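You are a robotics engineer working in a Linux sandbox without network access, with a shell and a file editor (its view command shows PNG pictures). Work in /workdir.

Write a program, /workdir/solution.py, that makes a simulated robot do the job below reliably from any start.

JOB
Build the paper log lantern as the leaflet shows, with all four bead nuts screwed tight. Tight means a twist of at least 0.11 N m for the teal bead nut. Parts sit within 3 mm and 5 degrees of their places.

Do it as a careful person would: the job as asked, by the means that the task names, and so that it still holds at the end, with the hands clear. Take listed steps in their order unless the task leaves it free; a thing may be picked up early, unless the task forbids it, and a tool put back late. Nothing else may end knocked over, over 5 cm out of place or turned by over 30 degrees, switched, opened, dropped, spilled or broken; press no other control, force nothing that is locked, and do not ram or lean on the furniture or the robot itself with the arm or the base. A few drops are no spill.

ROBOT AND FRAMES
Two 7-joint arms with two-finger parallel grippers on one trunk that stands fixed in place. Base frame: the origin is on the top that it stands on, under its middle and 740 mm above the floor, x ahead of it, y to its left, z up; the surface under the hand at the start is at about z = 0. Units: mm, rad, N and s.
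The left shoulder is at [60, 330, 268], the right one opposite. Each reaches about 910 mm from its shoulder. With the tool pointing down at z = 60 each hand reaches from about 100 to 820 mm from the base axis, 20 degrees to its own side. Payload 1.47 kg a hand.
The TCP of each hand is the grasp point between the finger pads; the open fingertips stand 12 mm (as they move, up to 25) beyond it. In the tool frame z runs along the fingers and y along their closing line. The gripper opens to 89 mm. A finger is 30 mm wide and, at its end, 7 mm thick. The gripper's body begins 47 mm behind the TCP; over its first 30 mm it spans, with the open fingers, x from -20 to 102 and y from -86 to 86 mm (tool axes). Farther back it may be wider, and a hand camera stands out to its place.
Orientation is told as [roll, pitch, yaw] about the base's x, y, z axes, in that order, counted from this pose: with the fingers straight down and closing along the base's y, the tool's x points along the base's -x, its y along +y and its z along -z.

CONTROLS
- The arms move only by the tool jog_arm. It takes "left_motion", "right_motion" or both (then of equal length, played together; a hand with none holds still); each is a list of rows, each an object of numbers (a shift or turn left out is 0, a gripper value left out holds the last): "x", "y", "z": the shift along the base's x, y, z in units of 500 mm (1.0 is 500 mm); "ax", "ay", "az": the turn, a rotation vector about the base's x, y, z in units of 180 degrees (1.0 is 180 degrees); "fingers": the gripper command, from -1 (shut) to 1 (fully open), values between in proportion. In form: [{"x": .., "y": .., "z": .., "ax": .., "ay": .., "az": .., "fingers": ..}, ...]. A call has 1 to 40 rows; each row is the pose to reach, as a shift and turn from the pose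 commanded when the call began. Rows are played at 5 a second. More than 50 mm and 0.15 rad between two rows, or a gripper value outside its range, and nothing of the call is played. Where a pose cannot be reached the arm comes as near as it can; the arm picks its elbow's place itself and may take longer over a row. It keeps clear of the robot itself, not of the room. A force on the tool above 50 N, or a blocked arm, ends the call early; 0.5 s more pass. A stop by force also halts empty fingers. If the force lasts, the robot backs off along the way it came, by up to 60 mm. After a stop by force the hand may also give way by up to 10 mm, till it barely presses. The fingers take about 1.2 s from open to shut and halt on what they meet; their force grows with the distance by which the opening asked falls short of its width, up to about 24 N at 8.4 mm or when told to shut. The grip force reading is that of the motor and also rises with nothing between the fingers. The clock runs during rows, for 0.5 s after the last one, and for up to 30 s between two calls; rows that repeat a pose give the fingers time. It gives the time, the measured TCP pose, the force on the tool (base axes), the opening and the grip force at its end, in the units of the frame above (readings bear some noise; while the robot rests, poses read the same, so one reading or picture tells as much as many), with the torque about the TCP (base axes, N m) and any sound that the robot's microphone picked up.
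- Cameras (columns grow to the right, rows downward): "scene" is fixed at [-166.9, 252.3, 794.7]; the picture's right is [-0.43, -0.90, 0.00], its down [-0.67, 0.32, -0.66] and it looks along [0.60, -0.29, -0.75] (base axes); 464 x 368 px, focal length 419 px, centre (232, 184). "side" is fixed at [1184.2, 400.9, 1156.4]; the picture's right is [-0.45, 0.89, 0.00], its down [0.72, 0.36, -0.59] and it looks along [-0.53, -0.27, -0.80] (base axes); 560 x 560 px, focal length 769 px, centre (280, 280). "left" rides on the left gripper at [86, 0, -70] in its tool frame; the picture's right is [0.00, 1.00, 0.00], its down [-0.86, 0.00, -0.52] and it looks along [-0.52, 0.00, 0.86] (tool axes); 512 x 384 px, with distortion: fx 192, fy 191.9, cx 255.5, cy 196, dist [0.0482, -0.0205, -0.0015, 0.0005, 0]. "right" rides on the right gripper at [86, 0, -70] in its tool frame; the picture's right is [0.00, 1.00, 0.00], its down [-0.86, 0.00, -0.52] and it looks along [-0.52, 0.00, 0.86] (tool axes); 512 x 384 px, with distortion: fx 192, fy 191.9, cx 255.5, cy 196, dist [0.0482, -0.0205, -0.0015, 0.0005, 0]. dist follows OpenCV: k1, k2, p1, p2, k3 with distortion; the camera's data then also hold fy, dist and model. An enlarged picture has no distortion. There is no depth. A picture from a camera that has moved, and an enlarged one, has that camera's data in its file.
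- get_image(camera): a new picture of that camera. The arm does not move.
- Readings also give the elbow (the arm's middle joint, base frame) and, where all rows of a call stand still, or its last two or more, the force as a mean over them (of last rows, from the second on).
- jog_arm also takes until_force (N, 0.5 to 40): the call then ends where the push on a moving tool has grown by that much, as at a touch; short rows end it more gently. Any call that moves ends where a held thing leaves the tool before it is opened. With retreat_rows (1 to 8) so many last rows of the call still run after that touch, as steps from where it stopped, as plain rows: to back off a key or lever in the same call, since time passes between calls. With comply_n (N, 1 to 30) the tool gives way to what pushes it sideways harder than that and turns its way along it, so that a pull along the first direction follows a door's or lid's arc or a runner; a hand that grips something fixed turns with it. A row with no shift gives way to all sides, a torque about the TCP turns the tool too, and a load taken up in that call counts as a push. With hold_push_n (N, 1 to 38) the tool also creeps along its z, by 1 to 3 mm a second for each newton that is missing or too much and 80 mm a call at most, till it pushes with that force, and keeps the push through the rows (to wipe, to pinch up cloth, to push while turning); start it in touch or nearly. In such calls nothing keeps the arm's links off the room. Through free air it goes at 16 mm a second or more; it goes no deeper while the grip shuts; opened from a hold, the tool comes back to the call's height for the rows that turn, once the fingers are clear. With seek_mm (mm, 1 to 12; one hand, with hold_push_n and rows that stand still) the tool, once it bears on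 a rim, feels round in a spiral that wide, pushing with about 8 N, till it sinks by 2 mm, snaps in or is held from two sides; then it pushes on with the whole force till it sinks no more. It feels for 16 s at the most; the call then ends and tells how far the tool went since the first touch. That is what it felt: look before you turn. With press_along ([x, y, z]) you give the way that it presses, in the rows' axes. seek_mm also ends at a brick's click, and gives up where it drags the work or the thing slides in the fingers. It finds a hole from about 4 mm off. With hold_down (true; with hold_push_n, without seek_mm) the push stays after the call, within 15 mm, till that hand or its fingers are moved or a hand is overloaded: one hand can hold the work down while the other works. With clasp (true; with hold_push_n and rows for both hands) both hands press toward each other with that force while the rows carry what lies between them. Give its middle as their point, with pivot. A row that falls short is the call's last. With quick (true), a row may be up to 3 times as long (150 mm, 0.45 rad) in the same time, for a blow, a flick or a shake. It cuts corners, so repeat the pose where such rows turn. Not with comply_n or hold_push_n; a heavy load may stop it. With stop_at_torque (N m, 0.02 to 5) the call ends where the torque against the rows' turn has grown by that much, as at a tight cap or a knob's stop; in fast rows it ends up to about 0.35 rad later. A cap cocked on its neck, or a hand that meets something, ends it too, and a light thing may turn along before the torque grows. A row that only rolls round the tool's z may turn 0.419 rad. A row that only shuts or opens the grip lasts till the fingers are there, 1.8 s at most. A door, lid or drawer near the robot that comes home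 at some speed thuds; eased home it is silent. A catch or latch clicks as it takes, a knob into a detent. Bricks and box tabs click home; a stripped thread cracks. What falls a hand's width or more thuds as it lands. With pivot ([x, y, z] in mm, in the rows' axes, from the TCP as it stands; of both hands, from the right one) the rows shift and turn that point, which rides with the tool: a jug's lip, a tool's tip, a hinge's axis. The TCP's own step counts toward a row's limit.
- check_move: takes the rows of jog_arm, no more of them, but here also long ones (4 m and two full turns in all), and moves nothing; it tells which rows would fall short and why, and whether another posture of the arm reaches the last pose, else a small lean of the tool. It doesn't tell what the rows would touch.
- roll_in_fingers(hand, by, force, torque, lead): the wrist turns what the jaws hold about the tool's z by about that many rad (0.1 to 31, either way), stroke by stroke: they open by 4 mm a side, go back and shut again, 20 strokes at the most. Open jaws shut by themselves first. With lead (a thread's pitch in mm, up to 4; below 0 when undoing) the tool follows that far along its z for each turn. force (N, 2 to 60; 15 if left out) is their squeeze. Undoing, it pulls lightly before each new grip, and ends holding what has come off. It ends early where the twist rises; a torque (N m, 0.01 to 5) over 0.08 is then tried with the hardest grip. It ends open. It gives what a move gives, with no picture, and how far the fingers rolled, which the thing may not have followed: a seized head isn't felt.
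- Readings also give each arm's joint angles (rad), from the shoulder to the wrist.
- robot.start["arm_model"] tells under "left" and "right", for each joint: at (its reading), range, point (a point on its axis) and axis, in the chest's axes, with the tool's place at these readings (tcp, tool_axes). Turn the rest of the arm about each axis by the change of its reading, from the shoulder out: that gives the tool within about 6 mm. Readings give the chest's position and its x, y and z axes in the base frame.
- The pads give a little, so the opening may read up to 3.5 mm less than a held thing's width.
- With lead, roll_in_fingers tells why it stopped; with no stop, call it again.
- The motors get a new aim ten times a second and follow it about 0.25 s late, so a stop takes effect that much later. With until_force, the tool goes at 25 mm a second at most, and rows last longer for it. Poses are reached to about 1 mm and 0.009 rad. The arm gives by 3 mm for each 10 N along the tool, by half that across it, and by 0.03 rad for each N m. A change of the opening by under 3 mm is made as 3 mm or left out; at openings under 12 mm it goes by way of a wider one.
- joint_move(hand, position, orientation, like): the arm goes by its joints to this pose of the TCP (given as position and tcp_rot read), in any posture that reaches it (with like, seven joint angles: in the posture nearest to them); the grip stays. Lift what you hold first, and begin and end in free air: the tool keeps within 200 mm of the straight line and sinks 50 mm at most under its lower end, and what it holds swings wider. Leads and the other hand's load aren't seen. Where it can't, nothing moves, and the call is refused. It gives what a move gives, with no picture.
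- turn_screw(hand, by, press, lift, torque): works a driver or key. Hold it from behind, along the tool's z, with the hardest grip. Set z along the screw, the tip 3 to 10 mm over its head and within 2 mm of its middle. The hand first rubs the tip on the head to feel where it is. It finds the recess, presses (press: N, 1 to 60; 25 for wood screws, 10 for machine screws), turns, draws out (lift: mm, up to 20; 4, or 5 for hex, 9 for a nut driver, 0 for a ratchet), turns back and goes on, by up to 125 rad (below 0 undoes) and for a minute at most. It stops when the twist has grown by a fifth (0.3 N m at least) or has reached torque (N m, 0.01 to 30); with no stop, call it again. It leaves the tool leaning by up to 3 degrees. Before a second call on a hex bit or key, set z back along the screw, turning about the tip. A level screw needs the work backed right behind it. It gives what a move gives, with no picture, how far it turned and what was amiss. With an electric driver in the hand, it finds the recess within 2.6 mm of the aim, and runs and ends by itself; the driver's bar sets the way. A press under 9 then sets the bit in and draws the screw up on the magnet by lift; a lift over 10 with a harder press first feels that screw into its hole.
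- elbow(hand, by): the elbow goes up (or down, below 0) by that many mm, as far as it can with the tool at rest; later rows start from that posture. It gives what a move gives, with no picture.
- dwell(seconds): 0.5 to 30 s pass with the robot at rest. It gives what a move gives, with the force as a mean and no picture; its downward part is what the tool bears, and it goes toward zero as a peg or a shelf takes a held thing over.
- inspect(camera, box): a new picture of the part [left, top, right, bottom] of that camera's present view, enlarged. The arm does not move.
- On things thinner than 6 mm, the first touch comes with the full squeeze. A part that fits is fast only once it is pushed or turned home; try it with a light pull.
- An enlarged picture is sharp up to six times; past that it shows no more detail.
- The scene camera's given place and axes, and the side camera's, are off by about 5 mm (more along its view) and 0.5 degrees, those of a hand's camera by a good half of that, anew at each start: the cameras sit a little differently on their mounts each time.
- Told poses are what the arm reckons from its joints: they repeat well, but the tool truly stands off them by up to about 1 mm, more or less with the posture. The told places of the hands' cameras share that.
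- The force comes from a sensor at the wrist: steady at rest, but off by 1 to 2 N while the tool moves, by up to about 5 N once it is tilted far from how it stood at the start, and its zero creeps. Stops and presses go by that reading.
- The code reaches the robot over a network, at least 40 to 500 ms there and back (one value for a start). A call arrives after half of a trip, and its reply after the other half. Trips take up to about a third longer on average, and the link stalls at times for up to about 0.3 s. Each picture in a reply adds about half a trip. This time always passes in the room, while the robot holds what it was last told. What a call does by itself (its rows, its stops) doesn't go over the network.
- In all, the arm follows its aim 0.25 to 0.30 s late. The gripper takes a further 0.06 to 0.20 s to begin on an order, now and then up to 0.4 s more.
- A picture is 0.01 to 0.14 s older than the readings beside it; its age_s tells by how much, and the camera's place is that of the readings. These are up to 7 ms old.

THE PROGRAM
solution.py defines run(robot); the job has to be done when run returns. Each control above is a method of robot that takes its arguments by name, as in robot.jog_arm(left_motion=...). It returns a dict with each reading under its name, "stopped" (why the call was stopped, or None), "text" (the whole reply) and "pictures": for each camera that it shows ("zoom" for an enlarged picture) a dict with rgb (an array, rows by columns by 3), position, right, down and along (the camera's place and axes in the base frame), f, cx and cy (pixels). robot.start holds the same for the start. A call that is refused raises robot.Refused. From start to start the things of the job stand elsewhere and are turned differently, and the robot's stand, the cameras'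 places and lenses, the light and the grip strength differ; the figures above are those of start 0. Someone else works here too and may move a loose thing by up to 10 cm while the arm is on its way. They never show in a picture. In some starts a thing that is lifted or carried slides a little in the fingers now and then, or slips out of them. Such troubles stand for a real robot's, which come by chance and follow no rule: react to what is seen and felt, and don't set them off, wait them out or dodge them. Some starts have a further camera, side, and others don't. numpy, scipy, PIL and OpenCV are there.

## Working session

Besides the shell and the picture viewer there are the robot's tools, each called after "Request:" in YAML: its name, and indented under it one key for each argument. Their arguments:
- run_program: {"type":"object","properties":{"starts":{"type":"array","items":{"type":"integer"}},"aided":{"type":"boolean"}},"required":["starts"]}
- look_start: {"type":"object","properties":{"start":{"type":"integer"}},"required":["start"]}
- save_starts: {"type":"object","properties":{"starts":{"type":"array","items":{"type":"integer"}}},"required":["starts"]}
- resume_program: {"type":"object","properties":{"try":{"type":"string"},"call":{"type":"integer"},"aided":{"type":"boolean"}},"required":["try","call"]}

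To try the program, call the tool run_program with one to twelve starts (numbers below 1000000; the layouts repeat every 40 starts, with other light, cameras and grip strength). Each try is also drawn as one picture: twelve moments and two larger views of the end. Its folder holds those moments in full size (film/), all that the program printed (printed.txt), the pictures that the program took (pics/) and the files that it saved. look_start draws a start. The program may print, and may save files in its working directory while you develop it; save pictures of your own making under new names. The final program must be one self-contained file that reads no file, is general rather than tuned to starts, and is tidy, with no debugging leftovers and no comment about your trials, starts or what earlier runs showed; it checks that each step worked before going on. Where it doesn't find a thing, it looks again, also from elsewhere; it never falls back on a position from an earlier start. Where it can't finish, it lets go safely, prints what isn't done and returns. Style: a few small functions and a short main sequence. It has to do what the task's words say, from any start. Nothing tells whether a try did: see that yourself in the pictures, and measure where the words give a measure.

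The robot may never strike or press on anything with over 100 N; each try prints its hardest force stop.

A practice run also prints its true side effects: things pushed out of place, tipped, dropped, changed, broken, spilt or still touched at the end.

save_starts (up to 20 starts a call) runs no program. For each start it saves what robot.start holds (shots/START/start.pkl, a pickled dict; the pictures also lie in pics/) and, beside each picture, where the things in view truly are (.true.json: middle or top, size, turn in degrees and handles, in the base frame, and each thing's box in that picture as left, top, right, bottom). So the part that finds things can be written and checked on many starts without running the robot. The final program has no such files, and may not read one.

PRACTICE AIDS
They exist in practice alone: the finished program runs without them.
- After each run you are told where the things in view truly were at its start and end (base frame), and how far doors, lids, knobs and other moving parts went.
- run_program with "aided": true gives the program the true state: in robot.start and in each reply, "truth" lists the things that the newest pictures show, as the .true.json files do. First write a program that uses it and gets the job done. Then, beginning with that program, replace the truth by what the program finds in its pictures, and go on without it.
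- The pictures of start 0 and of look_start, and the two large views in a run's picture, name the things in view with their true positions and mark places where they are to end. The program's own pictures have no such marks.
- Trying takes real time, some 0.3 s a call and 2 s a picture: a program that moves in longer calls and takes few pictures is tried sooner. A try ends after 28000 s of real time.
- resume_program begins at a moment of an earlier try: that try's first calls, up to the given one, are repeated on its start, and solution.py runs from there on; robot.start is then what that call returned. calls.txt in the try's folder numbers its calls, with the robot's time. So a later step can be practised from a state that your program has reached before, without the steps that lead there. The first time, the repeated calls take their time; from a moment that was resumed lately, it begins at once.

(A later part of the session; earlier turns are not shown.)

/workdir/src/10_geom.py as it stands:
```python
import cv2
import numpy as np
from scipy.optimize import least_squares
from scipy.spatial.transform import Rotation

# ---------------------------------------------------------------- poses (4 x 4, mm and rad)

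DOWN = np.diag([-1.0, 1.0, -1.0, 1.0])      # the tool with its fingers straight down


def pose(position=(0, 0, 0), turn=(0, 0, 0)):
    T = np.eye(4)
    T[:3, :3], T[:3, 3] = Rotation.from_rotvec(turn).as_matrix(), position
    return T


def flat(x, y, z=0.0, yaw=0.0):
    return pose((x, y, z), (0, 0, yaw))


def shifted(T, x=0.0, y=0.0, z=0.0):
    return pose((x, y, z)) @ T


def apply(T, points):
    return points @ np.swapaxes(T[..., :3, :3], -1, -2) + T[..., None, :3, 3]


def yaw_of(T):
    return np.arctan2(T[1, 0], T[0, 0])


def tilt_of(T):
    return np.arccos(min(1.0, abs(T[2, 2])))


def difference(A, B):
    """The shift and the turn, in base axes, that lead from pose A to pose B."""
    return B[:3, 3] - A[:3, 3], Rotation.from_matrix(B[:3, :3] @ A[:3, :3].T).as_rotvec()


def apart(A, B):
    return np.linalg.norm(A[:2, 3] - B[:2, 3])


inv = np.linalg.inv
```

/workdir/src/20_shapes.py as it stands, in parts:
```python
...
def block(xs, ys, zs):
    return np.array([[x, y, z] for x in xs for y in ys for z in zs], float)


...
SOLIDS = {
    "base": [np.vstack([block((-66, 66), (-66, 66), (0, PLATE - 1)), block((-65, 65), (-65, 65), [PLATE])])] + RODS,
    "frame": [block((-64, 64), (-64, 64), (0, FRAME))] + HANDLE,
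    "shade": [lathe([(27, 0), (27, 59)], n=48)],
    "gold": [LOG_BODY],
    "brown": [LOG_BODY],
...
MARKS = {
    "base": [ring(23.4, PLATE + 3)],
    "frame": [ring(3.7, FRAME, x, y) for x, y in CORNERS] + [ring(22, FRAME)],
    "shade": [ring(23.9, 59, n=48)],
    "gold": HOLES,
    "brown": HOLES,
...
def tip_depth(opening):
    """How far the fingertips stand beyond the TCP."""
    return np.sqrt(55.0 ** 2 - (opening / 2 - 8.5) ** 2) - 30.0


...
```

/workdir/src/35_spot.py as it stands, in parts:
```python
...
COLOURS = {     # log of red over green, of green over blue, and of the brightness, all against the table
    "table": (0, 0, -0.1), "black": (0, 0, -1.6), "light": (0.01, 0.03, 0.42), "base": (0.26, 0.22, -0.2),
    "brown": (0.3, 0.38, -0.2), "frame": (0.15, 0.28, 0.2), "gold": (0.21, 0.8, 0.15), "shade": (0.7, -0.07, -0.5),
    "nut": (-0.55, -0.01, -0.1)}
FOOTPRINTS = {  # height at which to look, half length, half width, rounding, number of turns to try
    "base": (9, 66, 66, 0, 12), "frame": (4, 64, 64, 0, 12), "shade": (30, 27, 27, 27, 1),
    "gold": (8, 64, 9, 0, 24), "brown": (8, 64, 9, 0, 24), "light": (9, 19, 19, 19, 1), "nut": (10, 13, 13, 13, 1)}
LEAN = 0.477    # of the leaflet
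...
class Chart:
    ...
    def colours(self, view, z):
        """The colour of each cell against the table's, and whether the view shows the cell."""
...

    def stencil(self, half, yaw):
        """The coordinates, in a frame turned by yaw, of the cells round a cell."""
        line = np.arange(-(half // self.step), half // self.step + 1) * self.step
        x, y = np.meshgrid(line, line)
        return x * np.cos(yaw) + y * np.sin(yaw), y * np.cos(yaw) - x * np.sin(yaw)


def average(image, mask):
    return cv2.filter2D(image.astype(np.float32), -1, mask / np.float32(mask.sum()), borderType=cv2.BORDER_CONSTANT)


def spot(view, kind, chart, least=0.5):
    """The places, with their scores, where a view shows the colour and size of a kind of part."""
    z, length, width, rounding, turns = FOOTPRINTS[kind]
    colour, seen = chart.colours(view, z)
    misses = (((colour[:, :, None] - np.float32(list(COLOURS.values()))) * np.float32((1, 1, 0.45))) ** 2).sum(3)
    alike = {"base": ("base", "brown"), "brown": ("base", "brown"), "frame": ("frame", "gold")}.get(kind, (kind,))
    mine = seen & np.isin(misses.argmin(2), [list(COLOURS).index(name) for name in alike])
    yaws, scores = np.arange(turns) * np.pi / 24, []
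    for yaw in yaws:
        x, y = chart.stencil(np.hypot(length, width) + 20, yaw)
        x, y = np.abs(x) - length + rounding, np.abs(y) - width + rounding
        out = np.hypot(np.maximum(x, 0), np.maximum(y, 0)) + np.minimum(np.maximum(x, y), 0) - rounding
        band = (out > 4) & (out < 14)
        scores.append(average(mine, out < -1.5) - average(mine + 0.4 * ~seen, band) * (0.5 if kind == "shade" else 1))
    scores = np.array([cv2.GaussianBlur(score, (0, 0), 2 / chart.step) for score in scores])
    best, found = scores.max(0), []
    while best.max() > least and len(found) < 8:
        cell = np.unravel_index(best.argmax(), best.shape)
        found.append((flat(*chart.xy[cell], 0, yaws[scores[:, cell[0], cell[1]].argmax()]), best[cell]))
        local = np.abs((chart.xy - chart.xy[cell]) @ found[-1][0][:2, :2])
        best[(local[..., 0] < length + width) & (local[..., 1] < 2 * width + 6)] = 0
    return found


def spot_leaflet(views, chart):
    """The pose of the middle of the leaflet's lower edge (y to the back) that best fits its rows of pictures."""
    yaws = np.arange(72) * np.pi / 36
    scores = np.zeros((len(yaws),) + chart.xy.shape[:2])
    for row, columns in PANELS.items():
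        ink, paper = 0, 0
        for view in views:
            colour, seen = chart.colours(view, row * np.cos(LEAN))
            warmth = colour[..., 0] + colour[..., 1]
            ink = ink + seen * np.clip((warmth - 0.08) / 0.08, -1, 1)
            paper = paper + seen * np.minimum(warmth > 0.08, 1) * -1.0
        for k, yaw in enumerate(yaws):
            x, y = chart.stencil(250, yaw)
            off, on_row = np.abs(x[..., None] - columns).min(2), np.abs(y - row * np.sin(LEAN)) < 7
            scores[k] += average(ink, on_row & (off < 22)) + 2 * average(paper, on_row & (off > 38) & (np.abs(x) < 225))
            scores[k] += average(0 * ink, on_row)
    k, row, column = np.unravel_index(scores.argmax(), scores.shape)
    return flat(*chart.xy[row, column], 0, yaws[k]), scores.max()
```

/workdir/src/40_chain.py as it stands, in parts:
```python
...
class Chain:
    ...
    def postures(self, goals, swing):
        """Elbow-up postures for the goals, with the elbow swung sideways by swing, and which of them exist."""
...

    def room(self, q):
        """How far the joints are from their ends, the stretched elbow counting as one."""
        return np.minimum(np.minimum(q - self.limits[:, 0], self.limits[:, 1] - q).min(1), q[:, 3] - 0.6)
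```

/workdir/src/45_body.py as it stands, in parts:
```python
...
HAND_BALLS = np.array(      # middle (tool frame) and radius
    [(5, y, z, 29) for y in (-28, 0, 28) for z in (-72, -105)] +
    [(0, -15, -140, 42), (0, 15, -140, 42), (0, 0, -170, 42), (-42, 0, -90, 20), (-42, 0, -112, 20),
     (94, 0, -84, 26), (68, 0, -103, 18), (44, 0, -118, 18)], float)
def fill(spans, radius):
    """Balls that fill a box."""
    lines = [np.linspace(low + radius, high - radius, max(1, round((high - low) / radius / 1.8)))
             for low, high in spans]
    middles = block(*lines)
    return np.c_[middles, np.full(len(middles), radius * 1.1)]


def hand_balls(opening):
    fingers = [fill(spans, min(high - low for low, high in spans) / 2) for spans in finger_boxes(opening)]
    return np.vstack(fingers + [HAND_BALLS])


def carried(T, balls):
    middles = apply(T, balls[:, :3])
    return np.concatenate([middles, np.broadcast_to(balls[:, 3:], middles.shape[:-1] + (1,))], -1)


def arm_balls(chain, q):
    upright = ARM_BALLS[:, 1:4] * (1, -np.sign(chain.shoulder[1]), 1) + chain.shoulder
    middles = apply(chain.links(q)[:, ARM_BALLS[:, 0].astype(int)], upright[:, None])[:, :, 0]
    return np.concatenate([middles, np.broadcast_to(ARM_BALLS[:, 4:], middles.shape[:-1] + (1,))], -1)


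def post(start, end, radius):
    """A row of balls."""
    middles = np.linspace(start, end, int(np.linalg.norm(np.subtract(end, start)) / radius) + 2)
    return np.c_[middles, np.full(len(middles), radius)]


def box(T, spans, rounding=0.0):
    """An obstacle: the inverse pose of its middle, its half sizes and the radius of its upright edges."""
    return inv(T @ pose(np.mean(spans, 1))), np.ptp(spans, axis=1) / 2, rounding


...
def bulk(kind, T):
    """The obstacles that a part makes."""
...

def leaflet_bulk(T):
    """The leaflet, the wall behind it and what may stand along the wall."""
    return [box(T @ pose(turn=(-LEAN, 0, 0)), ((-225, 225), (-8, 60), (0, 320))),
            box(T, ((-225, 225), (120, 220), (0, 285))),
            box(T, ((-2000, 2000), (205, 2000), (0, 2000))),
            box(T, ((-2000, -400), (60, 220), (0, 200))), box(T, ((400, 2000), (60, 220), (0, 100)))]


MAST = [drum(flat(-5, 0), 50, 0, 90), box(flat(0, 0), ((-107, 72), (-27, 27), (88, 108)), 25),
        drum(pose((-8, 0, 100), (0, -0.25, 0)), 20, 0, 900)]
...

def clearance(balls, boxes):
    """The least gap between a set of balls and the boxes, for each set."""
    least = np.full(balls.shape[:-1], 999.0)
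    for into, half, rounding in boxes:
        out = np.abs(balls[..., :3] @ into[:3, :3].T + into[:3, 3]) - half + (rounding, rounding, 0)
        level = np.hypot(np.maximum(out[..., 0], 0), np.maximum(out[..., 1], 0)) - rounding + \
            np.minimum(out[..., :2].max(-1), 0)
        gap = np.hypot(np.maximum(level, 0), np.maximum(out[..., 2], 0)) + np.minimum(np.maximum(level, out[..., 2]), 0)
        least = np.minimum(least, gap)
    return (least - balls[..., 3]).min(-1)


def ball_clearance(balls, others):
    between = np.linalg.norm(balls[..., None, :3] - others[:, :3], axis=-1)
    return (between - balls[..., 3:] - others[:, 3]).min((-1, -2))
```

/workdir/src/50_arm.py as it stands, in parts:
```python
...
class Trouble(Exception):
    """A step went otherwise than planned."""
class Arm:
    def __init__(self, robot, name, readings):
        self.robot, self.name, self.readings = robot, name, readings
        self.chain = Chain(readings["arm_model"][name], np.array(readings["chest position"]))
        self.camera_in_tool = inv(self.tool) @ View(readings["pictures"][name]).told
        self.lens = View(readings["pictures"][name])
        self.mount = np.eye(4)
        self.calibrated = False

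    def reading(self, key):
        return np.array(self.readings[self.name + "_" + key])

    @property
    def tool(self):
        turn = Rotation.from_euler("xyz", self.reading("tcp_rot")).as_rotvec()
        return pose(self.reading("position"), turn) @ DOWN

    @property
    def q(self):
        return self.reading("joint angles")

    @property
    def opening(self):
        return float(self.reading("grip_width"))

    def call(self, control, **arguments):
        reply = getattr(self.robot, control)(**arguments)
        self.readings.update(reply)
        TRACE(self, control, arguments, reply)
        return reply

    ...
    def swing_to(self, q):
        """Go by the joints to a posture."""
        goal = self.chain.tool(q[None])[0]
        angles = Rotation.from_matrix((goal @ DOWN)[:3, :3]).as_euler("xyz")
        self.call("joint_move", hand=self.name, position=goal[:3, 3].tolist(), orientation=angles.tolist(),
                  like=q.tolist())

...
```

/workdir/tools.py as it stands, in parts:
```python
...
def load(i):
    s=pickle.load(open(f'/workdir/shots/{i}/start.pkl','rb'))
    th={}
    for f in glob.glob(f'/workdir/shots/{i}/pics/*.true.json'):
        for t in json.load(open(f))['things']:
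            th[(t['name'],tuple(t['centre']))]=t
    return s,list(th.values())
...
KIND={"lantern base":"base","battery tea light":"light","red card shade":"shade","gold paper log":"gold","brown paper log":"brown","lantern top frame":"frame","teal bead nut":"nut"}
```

View /workdir/pics/m.png

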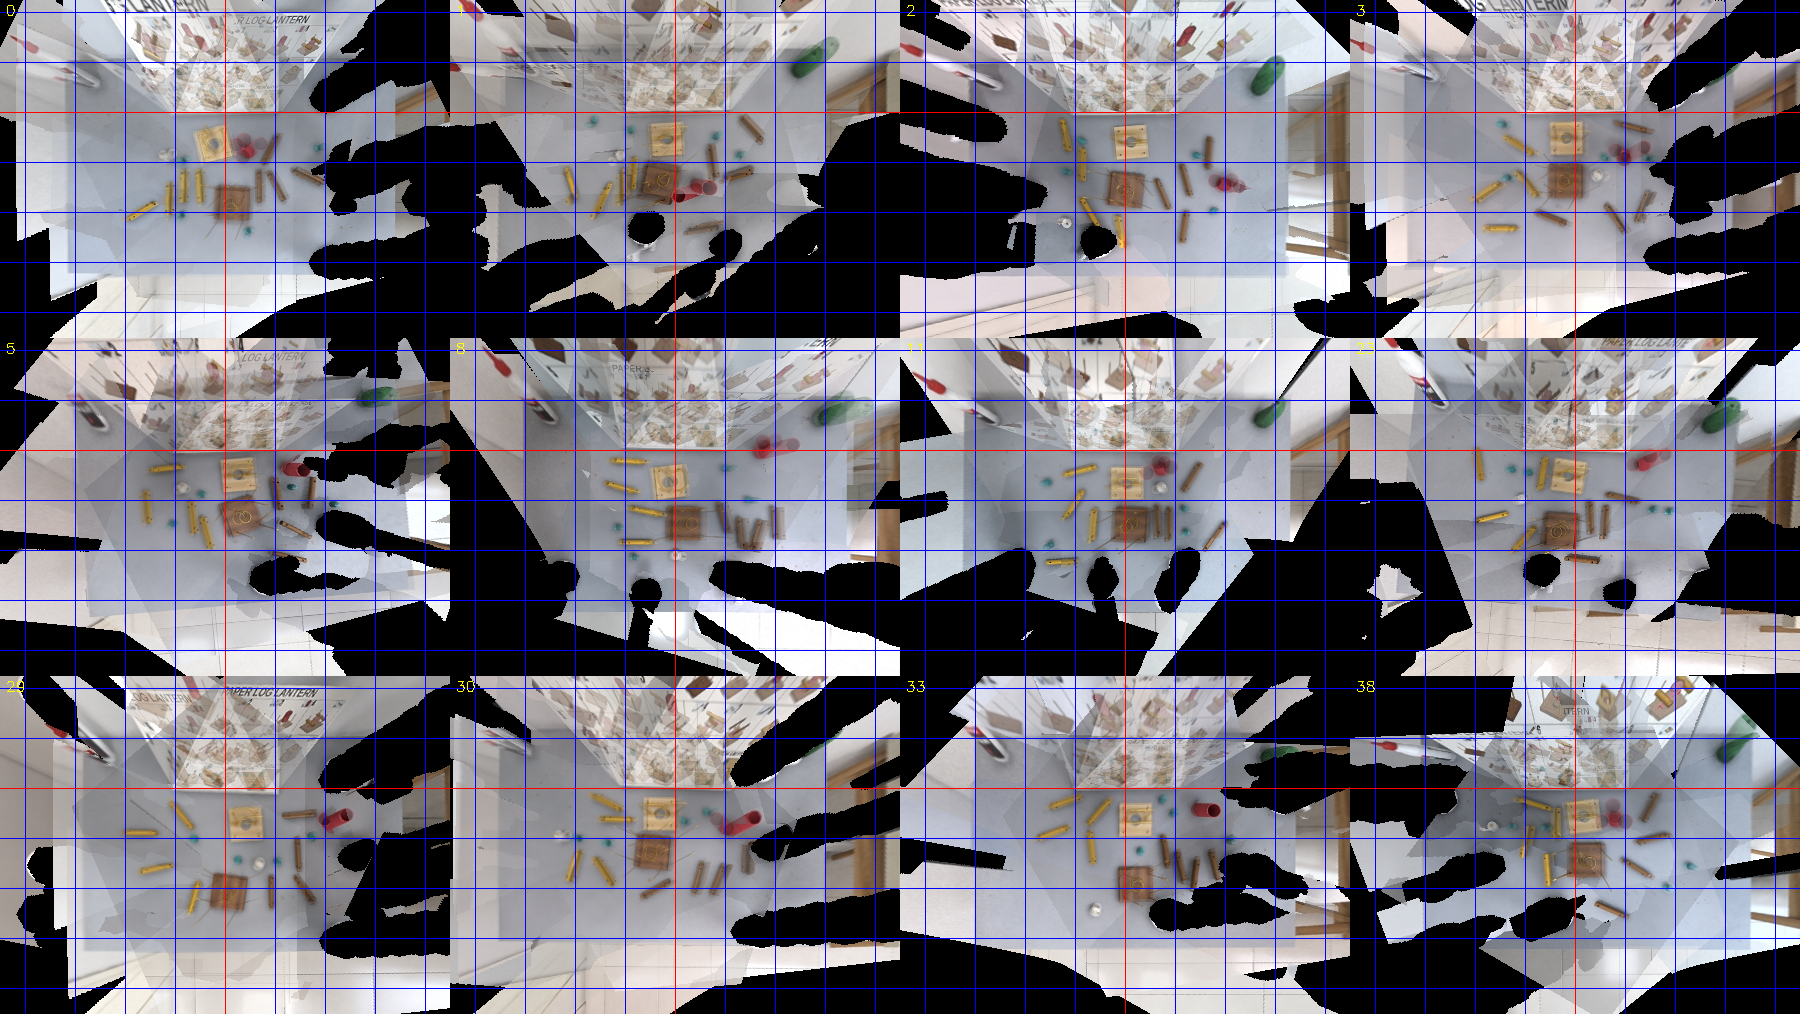

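```bash
cd /workdir && python - <<'EOF'
import re
s=open('src/35_spot.py').read()
a=s.index('FOOTPRINTS = {'); b=s.index('LEAN =')
s=s[:a]+'''FOOTPRINTS = {  # two heights at which to look, half length, half width, rounding, number of turns to try
    "base": ((3, 12), 66, 66, 0, 12), "frame": ((1, 5), 64, 64, 0, 12), "shade": ((3, 57), 27, 27, 27, 1),
    "gold": ((6, 10), 64, 9, 0, 24), "brown": ((6, 10), 64, 9, 0, 24), "light": ((2, 14), 19, 19, 19, 1),
    "nut": ((3, 14), 13, 13, 13, 1)}
ALIKE = {"base": ("base", "brown"), "brown": ("base", "brown"), "frame": ("frame", "gold")}
'''+s[b:]
a=s.index('def spot(view'); b=s.index('def spot_leaflet')
s=s[:a]+'''def spot(view, kind, chart, least=0.6):
    """The places, with their scores, where a view shows the colour and size of a kind of part."""
    heights, length, width, rounding, turns = FOOTPRINTS[kind]
    (low, seen), (high, seen_high) = (chart.matches(view, z, ALIKE.get(kind, [kind])) for z in heights)
    mine, hidden = low & high, ~(seen & seen_high)
    yaws, scores = np.arange(turns) * np.pi / 24, []
    for yaw in yaws:
        x, y = chart.stencil(np.hypot(length, width) + 20, yaw)
        x, y = np.abs(x) - length + rounding, np.abs(y) - width + rounding
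        out = np.hypot(np.maximum(x, 0), np.maximum(y, 0)) + np.minimum(np.maximum(x, y), 0) - rounding
        score = average(mine, out < -1.5) - average(mine + 0.4 * hidden, (out > 3) & (out < 13))
        scores.append(cv2.GaussianBlur(score, (0, 0), 2 / chart.step))
    scores = np.array(scores)
    best, found = scores.max(0), []
    while best.max() > least and len(found) < 8:
        cell = np.unravel_index(best.argmax(), best.shape)
        found.append((flat(*chart.xy[cell], 0, yaws[scores[:, cell[0], cell[1]].argmax()]), best[cell]))
        local = np.abs((chart.xy - chart.xy[cell]) @ found[-1][0][:2, :2])
        best[(local[..., 0] < length + width) & (local[..., 1] < 2 * width + 6)] = 0
    return found


'''+s[b:]
s=s.replace('''    def stencil(''','''    def matches(self, view, z, names):
        """The cells whose nearest colour is one of the named, and the cells that the view shows."""
        colour, seen = self.colours(view, z)
        misses = (colour[:, :, None] - np.float32(list(COLOURS.values()))) ** 2 @ np.float32((1, 1, 0.2))
        return seen & np.isin(misses.argmin(2), [list(COLOURS).index(name) for name in names]), seen

    def stencil(''')
s=s.replace('''            scores[k] += average(0 * ink, on_row)
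''','').replace("paper = paper + seen * np.minimum(warmth > 0.08, 1) * -1.0","paper = paper - 1.0 * (seen & (warmth > 0.08))")
open('src/35_spot.py','w').write(s)
s=open('src/45_body.py').read()
a=s.index('def leaflet_bulk'); b=s.index('MAST = ')
s=s[:a]+'''def room_bulk(leaflet):
    """The leaflet, the table, the walls and what stands in the back corners."""
    return [box(leaflet @ pose(turn=(-LEAN, 0, 0)), ((-230, 230), (-12, 60), (0, 322))),
            box(leaflet, ((-230, 230), (120, 220), (0, 288))),
            box(leaflet, ((-2000, 2000), (-2000, 2000), (-200, -10))),
            box(leaflet, ((-2000, 2000), (190, 2000), (0, 2000))),
            box(leaflet, ((-2000, -780), (-2000, 2000), (0, 2000))),
            box(leaflet, ((-650, -440), (60, 220), (0, 200))), box(leaflet, ((460, 650), (70, 220), (0, 100)))]


'''+s[b:]
open('src/45_body.py','w').write(s)
EOF
cat > src/60_plan.py <<'EOF'


# ---------------------------------------------------------------- what is known, and planning

GRIPS = {       # width, height of the fingertips and of the touch over the part's foot, room on each side when open
    "light": (38, 6.5, 11, 6), "shade": (54, 28, 45, 7), "gold": (18, 1.5, 8, 5), "brown": (18, 1.5, 8, 5),
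    "frame": (11, 40, 52, 8), "nut": (25, 3, 8, 5), "base": (47, 15, 17, 6)}
OBLONG = ("gold", "brown", "frame", "base")
HIGH = 150.0    # how far the hand backs off from a grip before it travels
TILTS = (0.17, 0.32, 0.46, 0.58)


class Part:
    def __init__(self, kind, T):
        self.kind, self.T = kind, T

    @property
    def pieces(self):
        return SOLIDS[self.kind] + MARKS[self.kind]

    @property
    def clouds(self):
        return [apply(self.T, piece) for piece in SOLIDS[self.kind]]


def open_width(kind):
    return GRIPS[kind][0] + 2 * GRIPS[kind][3]


def part_balls(kind):
    clouds = [np.stack([piece.min(0), piece.max(0)], 1) for piece in SOLIDS[kind]]
    return np.vstack([fill(spans, np.clip(np.ptp(spans, axis=1).min() / 2, 6, 13)) for spans in clouds])


def grasps(kind, tilts):
    """Poses of the tool, in the part's frame, that grip a part."""
    width, floor, touch, _ = GRIPS[kind]
    half, poses = open_width(kind) / 2 + 7, []
    for tilt in tilts:
        for heading in np.arange(24 if tilt else 1 if kind in OBLONG else 12) * np.pi / 12:
            lean = np.array([np.cos(heading), np.sin(heading), 0])
            z = lean * np.sin(tilt) - (0, 0, np.cos(tilt))
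            y = np.cross(z, (1, 0, 0) if kind in OBLONG else lean)
            if abs(y[2]) > 0.23 and kind != "frame":
                continue
            for y in (y / np.linalg.norm(y), -y / np.linalg.norm(y)):
                G = np.eye(4)
                G[:3, :3] = np.c_[np.cross(y, z), y, z]
                height = floor - apply(G, block((-16, 16), (-half, half), [tip_depth(width)]))[:, 2].min()
                pad = G[:3, 0] * np.clip(-25 * G[2, 0], -8, 8)
                pad += z * (touch - height - pad[2]) / z[2]
                poses.append(shifted(G, -pad[0], -pad[1], height))
    return np.array(poses)


def backed(T, distance):
    return T @ pose((0, 0, -distance))


class Bench:
    """The two arms and what is known of the things round them."""

    def __init__(self, robot):
        self.robot, self.readings = robot, dict(robot.start)
        self.arms = [Arm(robot, name, self.readings) for name in ("left", "right")]
        self.leaflet, self.base = None, None
        self.loose = []     # parts on the table
        self.built = []     # parts on the base, in its frame

    def other(self, arm):
        return self.arms[arm is self.arms[0]]

    def parts(self, but=None):
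        lantern = [self.base] + [Part(part.kind, self.base.T @ part.T) for part in self.built] if self.base else []
        return [part for part in self.loose + lantern if part is not but]

    def obstacles(self, but=None):
        return MAST + room_bulk(self.leaflet) + [b for part in self.parts(but) for b in bulk(part.kind, part.T)]

    def gaps(self, arm, q, hand, obstacles):
        """For each posture, the gap from the hand to the obstacles, or from the arm if that is nearly as small."""
        hands, arms = carried(arm.chain.tool(q), hand), arm_balls(arm.chain, q)
        other = self.other(arm).balls
        return np.min([clearance(hands, obstacles), clearance(arms[:, 3:], obstacles) - 10,
                       ball_clearance(hands[:, ::2], other) - 15, ball_clearance(arms, other) - 15,
                       ball_clearance(hands[:, ::2], np.vstack([arm.column, arm_balls(arm.chain, q[:1])[0, :1]])) - 15], 0)

    def choose(self, arm, goals, hand, obstacles, bonus=0.0, rise=HIGH):
        """Of the goals for the tool, the one that is best reached along the tool's z.
        Gives its score, its index and the posture at the start of that way; None if there is none."""
        backs = np.array([0, 0.07, 0.16, 0.3, 0.5, 0.75, 1]) * rise
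        ways = np.stack([backed(goals, back) for back in backs], 1)
        low, found = arm.chain.postures(goals, 0.0)
        index = np.flatnonzero(found & (np.abs(low[:, 6]) < 2.85))
        if not len(index):
            return None
        q, found = arm.chain.postures(ways[index].reshape(-1, 4, 4), 0.0)
        gaps = np.where(found, self.gaps(arm, q, hand, obstacles), -99).reshape(len(index), -1).min(1)
        q = q.reshape(len(index), -1, 7)
        gaps[np.abs(np.diff(q, axis=1)).max((1, 2)) > 0.8] = -99
        room = arm.chain.room(low[index])
        scores = np.minimum(gaps, 6) + 0.1 * np.minimum(gaps, 20) + 8 * np.minimum(room, 0.5) - \
            0.2 * np.abs(q[:, -1, 6] - arm.q[6]) + np.broadcast_to(bonus, len(goals))[index]
        best = np.where(gaps > 1, scores, -np.inf).argmax()
        return (scores[best], index[best], q[best, -1]) if gaps[best] > 1 else None

    def plan_grip(self, arm, part, tilts):
        """The best grasp of a part: its score, the tool's pose in the part's frame and the posture to start from."""
        candidates = grasps(part.kind, tilts)
        leans = np.arccos(-candidates[:, 2, 2].clip(-1, 1)) + 2 * np.abs(candidates[:, 2, 1])
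        found = self.choose(arm, part.T @ candidates, hand_balls(open_width(part.kind)), self.obstacles(part), -10 * leans)
        return found and (found[0], candidates[found[1]], found[2])

    def rest_posture(self, arm):
        """A posture that is clear of the room and far from the work."""
        q = np.array([arm.chain.raised(heading, 0.0, reach) for heading in np.arange(-2.0, 2.1, 0.1)
                      for reach in (220, 300)])
        balls = np.concatenate([arm_balls(arm.chain, q)[:, 3:], carried(arm.chain.tool(q), HAND_BALLS)], 1)
        work = apply(self.leaflet, np.array([[0, -250, 0]]))[0]
        busy = post(self.other(arm).chain.shoulder + (0, 0, 150), work + (0, 0, 400), 100)
        scores = 5 * np.minimum(clearance(balls, MAST + room_bulk(self.leaflet)), 50) + ball_clearance(balls, busy)
        return q[(scores + 0.5 * np.linalg.norm(arm.chain.tool(q)[:, :2, 3] - work[:2], axis=1)).argmax()]

    def travel(self, arm, q, load=None):
        """Go to a posture by a clear way, over higher postures if need be."""
        hand = hand_balls(arm.opening) if load is None else np.vstack([hand_balls(arm.opening), load])
        obstacles = self.obstacles()

        def gap(route):
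            return self.gaps(arm, np.vstack([np.linspace(a, b, 16) for a, b in zip([arm.q] + route, route)]),
                             hand, obstacles).min()

        routes = [[q]]
        for reach in (380, 260):
            first, last = (arm.chain.raised(end[0], end[6], reach) for end in (arm.q, q))
            routes += [[first, q], [last, q], [first, last, q], [first, np.r_[last[:6], first[6]], last, q]]
        enough = min(10, gap([arm.q]) - 2, self.gaps(arm, q[None], hand, obstacles)[0] - 2)
        route = next((route for route in routes if gap(route) > enough), None)
        if route is None:
            raise Trouble("there is no clear way for the arm")
        for goal in route:
            for between in np.linspace(arm.q, goal, int(abs(goal[0] - arm.q[0]) / 1.1) + 2)[1:]:
                arm.swing_to(between)
EOF
python - <<'EOF'
s=open('/workdir/src/40_chain.py').read()
s=s.replace('''    def room(self''','''    def raised(self, first, last, reach):
        """The posture with these first and last joints that holds the tool high and upright, reach from the shoulder."""
        q = self.postures((flat(self.shoulder[0] + reach, self.shoulder[1], 420) @ DOWN)[None], 0.0)[0][0]
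        return np.r_[first, q[1:6], last]

    def room(self''')
open('/workdir/src/40_chain.py','w').write(s)
s=open('/workdir/src/50_arm.py').read()
s=s.replace('''        self.calibrated = False
''','''        self.column = post(self.chain.shoulder * (1, 1, 0) + (0, 0, 15), self.chain.shoulder, 58)
''').replace('''    def call(self''','''    @property
    def balls(self):
        return np.vstack([self.column, arm_balls(self.chain, self.q[None])[0], carried(self.tool, hand_balls(self.opening))])

    def call(self''')
open('/workdir/src/50_arm.py','w').write(s)
EOF
cat > plantest.py <<'EOF'
from tools import *; from dbg import *
import time,sys
g=src(); globals().update(g)
L=pickle.load(open('leaf.pkl','rb'))
class Fake:
    def __init__(s,start): s.start=start
def setq(b,arm,q):
    T=arm.chain.tool(q[None])[0]
    b.readings[arm.name+'_joint angles']=q; b.readings[arm.name+'_position']=T[:3,3]; b.readings[arm.name+'_tcp_rot']=Rotation.from_matrix((T@DOWN)[:3,:3]).as_euler('xyz')
def bench(i):
    s,th=load(i); b=Bench(Fake(s)); b.leaflet=L[i]
    for t in th:
        p=Part(KIND[t['name']],flat(*t['centre'][:2],0,np.radians(t['yaw'])))
        if p.kind=='base': b.base=p
        else: b.loose.append(p)
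    for a in b.arms: setq(b,a,b.rest_posture(a))
    return b
if __name__=='__main__':
  for i in range(int(sys.argv[1]),int(sys.argv[2])):
    t0=time.time(); b=bench(i); out=[]
    for p in b.loose:
        up=[b.plan_grip(a,p,[0]) for a in b.arms]
        if any(up): continue
        tl=[b.plan_grip(a,p,TILTS) for a in b.arms]
        out.append((p.kind,p.T[:2,3].round().tolist(),[round(float(np.linalg.norm(p.T[:2,3]-a.chain.shoulder[:2]))) for a in b.arms],[t and (round(float(t[0])),round(np.degrees(tilt_of(t[1]))),round(np.degrees(t[1][2,1]))) for t in tl],'' if any(tl) else 'NONE!!!'))
    print(i,len(b.loose),[a.tool[:2,3].round().tolist() for a in b.arms],round(time.time()-t0),out,flush=True)
EOF
(python plantest.py 0 20 > /tmp/a.txt 2>&1 &) ; python plantest.py 20 40 > /tmp/b.txt 2>&1; sleep 5; cat /tmp/a.txt /tmp/b.txt
```

```text
0 15 [[-65.0, 603.0], [280.0, -330.0]] 4 [('gold', [800.0, 130.0], [767, 871], [(5, 26, 0), None], '')]
1 15 [[-65.0, 603.0], [140.0, -619.0]] 5 [('gold', [277.0, 372.0], [221, 735], [(4, 10, -3), (4, 10, 8)], ''), ('gold', [234.0, 413.0], [193, 763], [(2, 26, 7), None], ''), ('gold', [180.0, 491.0], [201, 830], [(5, 18, 0), None], '')]
2 15 [[346.0, 241.0], [-65.0, -603.0]] 7 [('light', [30.0, -188.0], [519, 145], [(10, 10, 0), (4, 26, 0)], ''), ('gold', [158.0, -371.0], [708, 106], [None, None], 'NONE!!!'), ('gold', [125.0, -228.0], [562, 121], [(7, 18, 0), (3, 26, 0)], '')]
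3 15 [[-65.0, 603.0], [280.0, -330.0]] 4 [('gold', [770.0, 74.0], [755, 817], [(5, 26, 0), (5, 33, 0)], '')]
4 15 [[-65.0, 603.0], [279.0, -308.0]] 5 [('light', [845.0, -92.0], [891, 820], [None, (5, 33, 0)], ''), ('gold', [747.0, 155.0], [709, 841], [(9, 10, 0), None], ''), ('gold', [762.0, -17.0], [783, 769], [(6, 26, 0), (7, 26, 0)], ''), ('brown', [287.0, -159.0], [539, 284], [(5, 18, 5), (1, 33, -10)], '')]
5 15 [[-65.0, 603.0], [-32.0, -530.0]] 5 [('brown', [62.0, 208.0], [122, 538], [(2, 33, 0), (6, 18, -5)], ''), ('nut', [60.0, -64.0], [394, 266], [(6, 26, 0), (5, 26, 0)], '')]
6 15 [[-65.0, 603.0], [280.0, -330.0]] 6 [('light', [759.0, -22.0], [783, 764], [(7, 26, 0), (8, 18, 0)], ''), ('shade', [160.0, -265.0], [603, 119], [(8, 18, 0), None], ''), ('nut', [258.0, -238.0], [602, 218], [(9, 10, 0), (6, 26, 0)], '')]
7 15 [[-65.0, 603.0], [-65.0, -603.0]] 7 [('brown', [72.0, 182.0], [149, 512], [(0, 18, 13), (9, 10, 0)], ''), ('nut', [103.0, -3.0], [336, 330], [(8, 18, 0), (8, 18, 0)], '')]
8 15 [[289.0, 523.0], [-37.0, -614.0]] 3 [('brown', [234.0, -375.0], [726, 180], [(4, 18, 9), (5, 18, 0)], ''), ('brown', [225.0, -434.0], [782, 195], [None, (6, 10, 0)], '')]
9 15 [[-65.0, 603.0], [21.0, -627.0]] 5 [('brown', [251.0, 398.0], [203, 753], [(6, 10, 0), (3, 18, -13)], ''), ('brown', [41.0, 155.0], [176, 485], [(4, 26, 0), (9, 10, 0)], '')]
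10 15 [[-65.0, 603.0], [280.0, -330.0]] 4 [('gold', [753.0, -120.0], [826, 724], [(3, 33, 0), (9, 10, 0)], ''), ('gold', [786.0, 4.0], [796, 799], [(5, 33, 0), None], '')]
11 15 [[269.0, 545.0], [-8.0, -622.0]] 9 [('brown', [226.0, -270.0], [623, 177], [(9, 10, 0), (5, 18, 0)], ''), ('gold', [70.0, 152.0], [178, 482], [(1, 18, 9), (9, 10, 0)], ''), ('brown', [178.0, -455.0], [794, 172], [None, (5, 18, 0)], ''), ('nut', [140.0, 197.0], [155, 533], [(5, 18, 0), (8, 18, 0)], ''), ('nut', [192.0, -337.0], [680, 132], [(7, 18, 0), (4, 26, 0)], '')]
12 15 [[-65.0, 603.0], [280.0, -330.0]] 3 []
13 15 [[-65.0, 603.0], [280.0, -330.0]] 7 [('nut', [708.0, 40.0], [710, 746], [(10, 10, 0), (8, 18, 0)], ''), ('nut', [121.0, 147.0], [193, 481], [(6, 10, 0), (10, 10, 0)], '')]
14 15 [[-65.0, 603.0], [280.0, -330.0]] 4 [('gold', [857.0, 55.0], [843, 885], [None, None], 'NONE!!!'), ('gold', [752.0, -102.0], [816, 728], [(5, 33, 0), (8, 10, 0)], ''), ('gold', [751.0, 115.0], [723, 822], [(7, 10, 3), (3, 33, 0)], '')]
15 15 [[-65.0, 603.0], [280.0, -330.0]] 5 [('light', [767.0, -127.0], [842, 736], [(3, 33, 0), (9, 10, 0)], ''), ('gold', [722.0, -45.0], [761, 721], [(6, 26, 0), (9, 10, 0)], ''), ('gold', [755.0, 88.0], [736, 811], [(8, 18, 0), None], ''), ('brown', [107.0, -143.0], [475, 193], [(9, 10, 0), (5, 26, 0)], '')]
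16 15 [[-65.0, 603.0], [279.0, -308.0]] 5 [('light', [825.0, 4.0], [831, 835], [(4, 33, 0), (4, 33, 0)], ''), ('gold', [693.0, -31.0], [729, 700], [(9, 10, 0), (9, 10, 0)], ''), ('brown', [133.0, 143.0], [201, 479], [(5, 10, -3), (9, 10, 0)], '')]
17 15 [[-65.0, 603.0], [280.0, -330.0]] 9 [('shade', [76.0, -161.0], [491, 170], [(9, 10, 0), (5, 33, 0)], ''), ('gold', [791.0, 84.0], [771, 840], [(5, 26, 0), (3, 33, 0)], ''), ('nut', [106.0, 32.0], [302, 365], [(8, 10, 0), (9, 10, 0)], '')]
18 15 [[-65.0, 603.0], [-65.0, -603.0]] 9 [('brown', [151.0, 182.0], [174, 520], [(5, 18, 0), (9, 10, 0)], ''), ('brown', [95.0, 154.0], [179, 485], [(5, 18, 0), (9, 10, 0)], ''), ('brown', [96.0, 38.0], [294, 370], [(5, 33, 0), (1, 33, 10)], '')]
19 15 [[-65.0, 603.0], [280.0, -330.0]] 6 [('gold', [799.0, 13.0], [804, 815], [(5, 33, 0), (1, 33, -10)], ''), ('nut', [687.0, 4.0], [706, 710], [(10, 10, 0), (10, 10, 0)], '')]
20 15 [[-65.0, 603.0], [280.0, -330.0]] 6 [('light', [810.0, -100.0], [864, 785], [None, (7, 26, 0)], ''), ('gold', [758.0, -139.0], [841, 724], [None, (7, 10, 5)], ''), ('gold', [810.0, 97.0], [785, 863], [(6, 26, 0), None], ''), ('nut', [712.0, -26.0], [743, 719], [(8, 10, 0), (10, 10, 0)], '')]
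21 15 [[-65.0, 603.0], [-37.0, -614.0]] 6 [('nut', [136.0, -173.0], [509, 174], [(10, 10, 0), (5, 18, 0)], '')]
22 15 [[-65.0, 603.0], [280.0, -330.0]] 6 [('gold', [797.0, 133.0], [763, 870], [(3, 18, 9), None], ''), ('brown', [81.0, -15.0], [346, 316], [None, None], 'NONE!!!'), ('nut', [782.0, 22.0], [785, 803], [(7, 26, 0), (6, 26, 0)], '')]
23 15 [[-65.0, 603.0], [111.0, -626.0]] 5 [('gold', [180.0, 405.0], [141, 745], [(2, 33, 0), (4, 33, 0)], ''), ('brown', [120.0, 162.0], [178, 496], [(5, 18, 0), (9, 10, 0)], '')]
24 15 [[-65.0, 603.0], [280.0, -330.0]] 10 [('shade', [298.0, -205.0], [585, 269], [(10, 10, 0), (7, 26, 0)], ''), ('gold', [813.0, -74.0], [854, 795], [None, (-1, 26, 14)], ''), ('gold', [767.0, 168.0], [725, 865], [(9, 10, 0), None], ''), ('nut', [681.0, 2.0], [702, 704], [(10, 10, 0), (10, 10, 0)], ''), ('nut', [745.0, 78.0], [730, 797], [(9, 10, 0), (6, 26, 0)], '')]
25 15 [[-65.0, 603.0], [280.0, -330.0]] 6 [('brown', [144.0, -195.0], [532, 159], [(9, 10, 0), (4, 33, 0)], ''), ('gold', [776.0, -130.0], [851, 743], [None, (5, 10, 7)], ''), ('gold', [723.0, 63.0], [715, 771], [(9, 10, 0), (1, 18, 13)], ''), ('nut', [718.0, -28.0], [749, 724], [(8, 18, 0), (10, 10, 0)], '')]
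26 15 [[-65.0, 603.0], [111.0, -626.0]] 3 [('gold', [198.0, 300.0], [141, 645], [(4, 26, 0), (6, 18, -5)], ''), ('gold', [173.0, 487.0], [193, 825], [(5, 18, 0), None], '')]
27 15 [[51.0, 630.0], [280.0, -330.0]] 3 [('gold', [757.0, -17.0], [779, 764], [(7, 26, 0), (3, 18, -9)], ''), ('gold', [792.0, -164.0], [883, 750], [None, (8, 18, 0)], '')]
28 15 [[-65.0, 603.0], [280.0, -330.0]] 7 [('gold', [718.0, 78.0], [705, 774], [(8, 10, 3), (6, 26, 0)], ''), ('nut', [796.0, 56.0], [785, 831], [(7, 26, 0), (4, 33, 0)], ''), ('nut', [95.0, -41.0], [373, 291], [(9, 10, 0), (7, 26, 0)], '')]
29 15 [[-65.0, 603.0], [280.0, -330.0]] 3 [('gold', [791.0, 44.0], [785, 821], [(5, 26, 0), (4, 33, 0)], ''), ('gold', [856.0, -100.0], [905, 829], [None, (3, 33, 0)], '')]
30 15 [[-8.0, 622.0], [280.0, -330.0]] 5 [('light', [828.0, -43.0], [854, 820], [None, (5, 33, 0)], ''), ('brown', [103.0, 36.0], [297, 369], [(5, 10, -3), (8, 10, 0)], ''), ('gold', [784.0, 74.0], [768, 829], [(1, 18, 13), (-1, 33, 10)], ''), ('nut', [769.0, -37.0], [798, 767], [(6, 26, 0), (7, 18, 0)], '')]
31 15 [[247.0, 565.0], [21.0, -628.0]] 6 [('gold', [137.0, 231.0], [125, 566], [(3, 33, 0), (6, 26, 0)], ''), ('brown', [190.0, -288.0], [632, 137], [(7, 18, 0), (4, 26, 0)], ''), ('nut', [221.0, -342.0], [691, 161], [(8, 18, 0), (5, 18, 0)], '')]
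32 15 [[-65.0, 603.0], [280.0, -330.0]] 6 [('gold', [820.0, 83.0], [799, 865], [None, None], 'NONE!!!'), ('gold', [730.0, -107.0], [800, 706], [(4, 33, 0), (9, 10, 0)], ''), ('brown', [101.0, 34.0], [299, 366], [(-3, 18, 13), (-1, 18, -13)], ''), ('gold', [683.0, -5.0], [707, 703], [(9, 10, 0), (8, 10, 3)], ''), ('brown', [100.0, -148.0], [480, 186], [(8, 10, 3), (5, 26, 0)], '')]
33 15 [[-65.0, 603.0], [-65.0, -603.0]] 6 [('brown', [156.0, 158.0], [197, 497], [(6, 10, 0), (9, 10, 0)], ''), ('brown', [94.0, 138.0], [195, 469], [(6, 10, 0), (9, 10, 0)], ''), ('brown', [61.0, 60.0], [270, 390], [None, None], 'NONE!!!')]
34 15 [[-65.0, 603.0], [280.0, -330.0]] 5 [('light', [731.0, 64.0], [722, 778], [(10, 10, 0), (7, 26, 0)], ''), ('gold', [829.0, 99.0], [803, 881], [(4, 33, 0), None], ''), ('brown', [283.0, 134.0], [297, 515], [(5, 18, -5), (5, 10, 8)], '')]
35 15 [[-65.0, 603.0], [280.0, -330.0]] 4 [('gold', [809.0, 126.0], [776, 877], [(2, 18, 13), None], ''), ('gold', [718.0, -43.0], [756, 718], [(8, 18, 0), (9, 10, 0)], ''), ('nut', [768.0, -205.0], [887, 719], [None, (10, 10, 0)], '')]
36 15 [[-65.0, 603.0], [280.0, -330.0]] 3 [('brown', [107.0, -190.0], [522, 148], [(7, 26, 0), (0, 33, 10)], ''), ('gold', [806.0, 5.0], [814, 818], [None, None], 'NONE!!!')]
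37 15 [[-65.0, 603.0], [111.0, -626.0]] 4 [('gold', [193.0, 431.0], [167, 773], [(3, 26, 0), (1, 26, -7)], '')]
38 15 [[323.0, 186.0], [-65.0, -603.0]] 6 [('gold', [170.0, -190.0], [531, 178], [(9, 10, 0), (5, 18, 0)], ''), ('brown', [231.0, -478.0], [826, 226], [None, (7, 10, 0)], '')]
39 15 [[51.0, 630.0], [280.0, -330.0]] 9 [('gold', [808.0, -192.0], [912, 761], [None, (1, 18, 13)], ''), ('brown', [231.0, 123.0], [269, 484], [(3, 26, -7), (4, 10, 8)], ''), ('brown', [268.0, 81.0], [325, 461], [(3, 10, 8), (3, 18, -9)], ''), ('nut', [776.0, 103.0], [751, 837], [(8, 18, 0), (3, 33, 0)], ''), ('nut', [721.0, -90.0], [783, 703], [(6, 26, 0), (10, 10, 0)], '')]
```

```bash
cd /workdir && python - <<'EOF'
s=open('src/45_body.py').read()
s=s.replace('''    """An obstacle: the inverse pose of its middle, its half sizes and the radius of its upright edges."""
    return inv(T @ pose(np.mean(spans, 1))), np.ptp(spans, axis=1) / 2, rounding''','''    """An obstacle: the inverse pose of its middle, its half sizes, the radius of its upright edges, its top."""
    return inv(T @ pose(np.mean(spans, 1))), np.ptp(spans, axis=1) / 2, rounding, apply(T, block(*spans))[:, 2].max()''')
a=s.index('def clearance'); b=s.index('def ball_clearance')
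s=s[:a]+'''def clearance(balls, boxes):
    """The least gap, up to 50 mm, between a set of balls and the boxes, for each set."""
    least, bottoms = np.full(balls.shape[:-1], 50.0), balls[..., 2] - balls[..., 3]
    for into, half, rounding, top in boxes:
        low = bottoms < top + 25
        x, y, z = (np.abs(apply(into, balls[low][:, :3])) - half + (rounding, rounding, 0)).T
        least[low] = np.minimum(least[low], outside(outside(x, y) - rounding, z) - balls[low][:, 3])
    return least.min(-1)


'''+s[b:]
open('src/45_body.py','w').write(s)
s=open('src/10_geom.py').read()
s=s.replace('''inv = np''','''def outside(a, b):
    """The signed distance from a corner, given the signed distances from its two sides."""
    return np.hypot(np.maximum(a, 0), np.maximum(b, 0)) + np.minimum(np.maximum(a, b), 0)


inv = np''')
open('src/10_geom.py','w').write(s)
s=open('src/35_spot.py').read()
s=s.replace('''        x, y = np.abs(x) - length + rounding, np.abs(y) - width + rounding
        out = np.hypot(np.maximum(x, 0), np.maximum(y, 0)) + np.minimum(np.maximum(x, y), 0) - rounding
''','''        out = outside(np.abs(x) - length + rounding, np.abs(y) - width + rounding) - rounding
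''')
open('src/35_spot.py','w').write(s)
s=open('src/60_plan.py').read()
s=s.replace("TILTS = (0.17, 0.32, 0.46, 0.58)","TILTS = (0.0, 0.15, 0.3, 0.42, 0.54, 0.66, 0.78)")
s=s.replace("abs(y[2]) > 0.23 and","abs(y[2]) > 0.42 and")
s=s.replace('''        leans = np.arccos(-candidates[:, 2, 2].clip(-1, 1)) + 2 * np.abs(candidates[:, 2, 1])
''','''        if len(tilts) > 1 and part.kind in ("gold", "brown"):
            candidates = np.vstack([shifted(candidates, x) for x in (0, -42, 42)])
        leans = np.arccos(-candidates[:, 2, 2].clip(-1, 1)) + 10 * candidates[:, 2, 1] ** 2 + np.abs(candidates[:, 0, 3]) / 200
''')
open('src/60_plan.py','w').write(s)
EOF
sed -i 's/round(np.degrees(t\[1\]\[2,1\])))/round(np.degrees(t[1][2,1])),round(t[1][0,3]))/' plantest.py
cat > /tmp/p.py <<'EOF'
from plantest import *
for i in map(int,sys.argv[1:]):
    t0=time.time(); b=bench(i); out=[]
    for p in b.loose:
        up=[b.plan_grip(a,p,[0]) for a in b.arms]
        if any(up): continue
        tl=[b.plan_grip(a,p,TILTS) for a in b.arms]
        if not any(tl) or max(t[0] for t in tl if t)<4:
            out.append((p.kind,p.T[:2,3].round().tolist(),[t and (round(float(t[0])),round(np.degrees(tilt_of(t[1]))),round(np.degrees(t[1][2,1])),round(t[1][0,3])) for t in tl],'' if any(tl) else 'NONE!!!'))
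    print(i,round(time.time()-t0),out,flush=True)
EOF
cp /tmp/p.py plantest2.py; (python plantest2.py 2 14 22 24 30 > /tmp/a.txt 2>&1 &) ; python plantest2.py 32 33 35 36 39 23 29 > /tmp/b.txt 2>&1; sleep 2; cat /tmp/a.txt /tmp/b.txt
```

```text
2 16 [('gold', [158.0, -371.0], [(3, 24, -7, -44), (-4, 38, 11, -10)], '')]
14 11 [('gold', [857.0, 55.0], [None, (-24, 45, 25, 57)], '')]
22 15 [('brown', [81.0, -15.0], [(3, 9, 6, -42), (2, 17, -5, 42)], '')]
24 13 [('gold', [813.0, -74.0], [(-21, 45, 25, 57), (-1, 17, 12, -42)], '')]
30 16 [('gold', [784.0, 74.0], [(1, 17, 12, 0), (1, 24, 7, -44)], '')]
32 28 [('gold', [820.0, 83.0], [(-5, 24, -17, 1), (-2, 31, 9, 48)], '')]
33 26 []
35 10 [('gold', [809.0, 126.0], [(2, 17, 9, 0), (0, 45, 0, -53)], '')]
36 8 [('gold', [806.0, 5.0], [(-1, 31, -9, -48), (-9, 24, 21, 1)], '')]
39 16 [('gold', [808.0, -192.0], [None, (1, 17, 12, 0)], '')]
23 9 []
29 6 [('gold', [856.0, -100.0], [(-8, 45, 14, 57), (4, 24, 0, 43)], '')]
```

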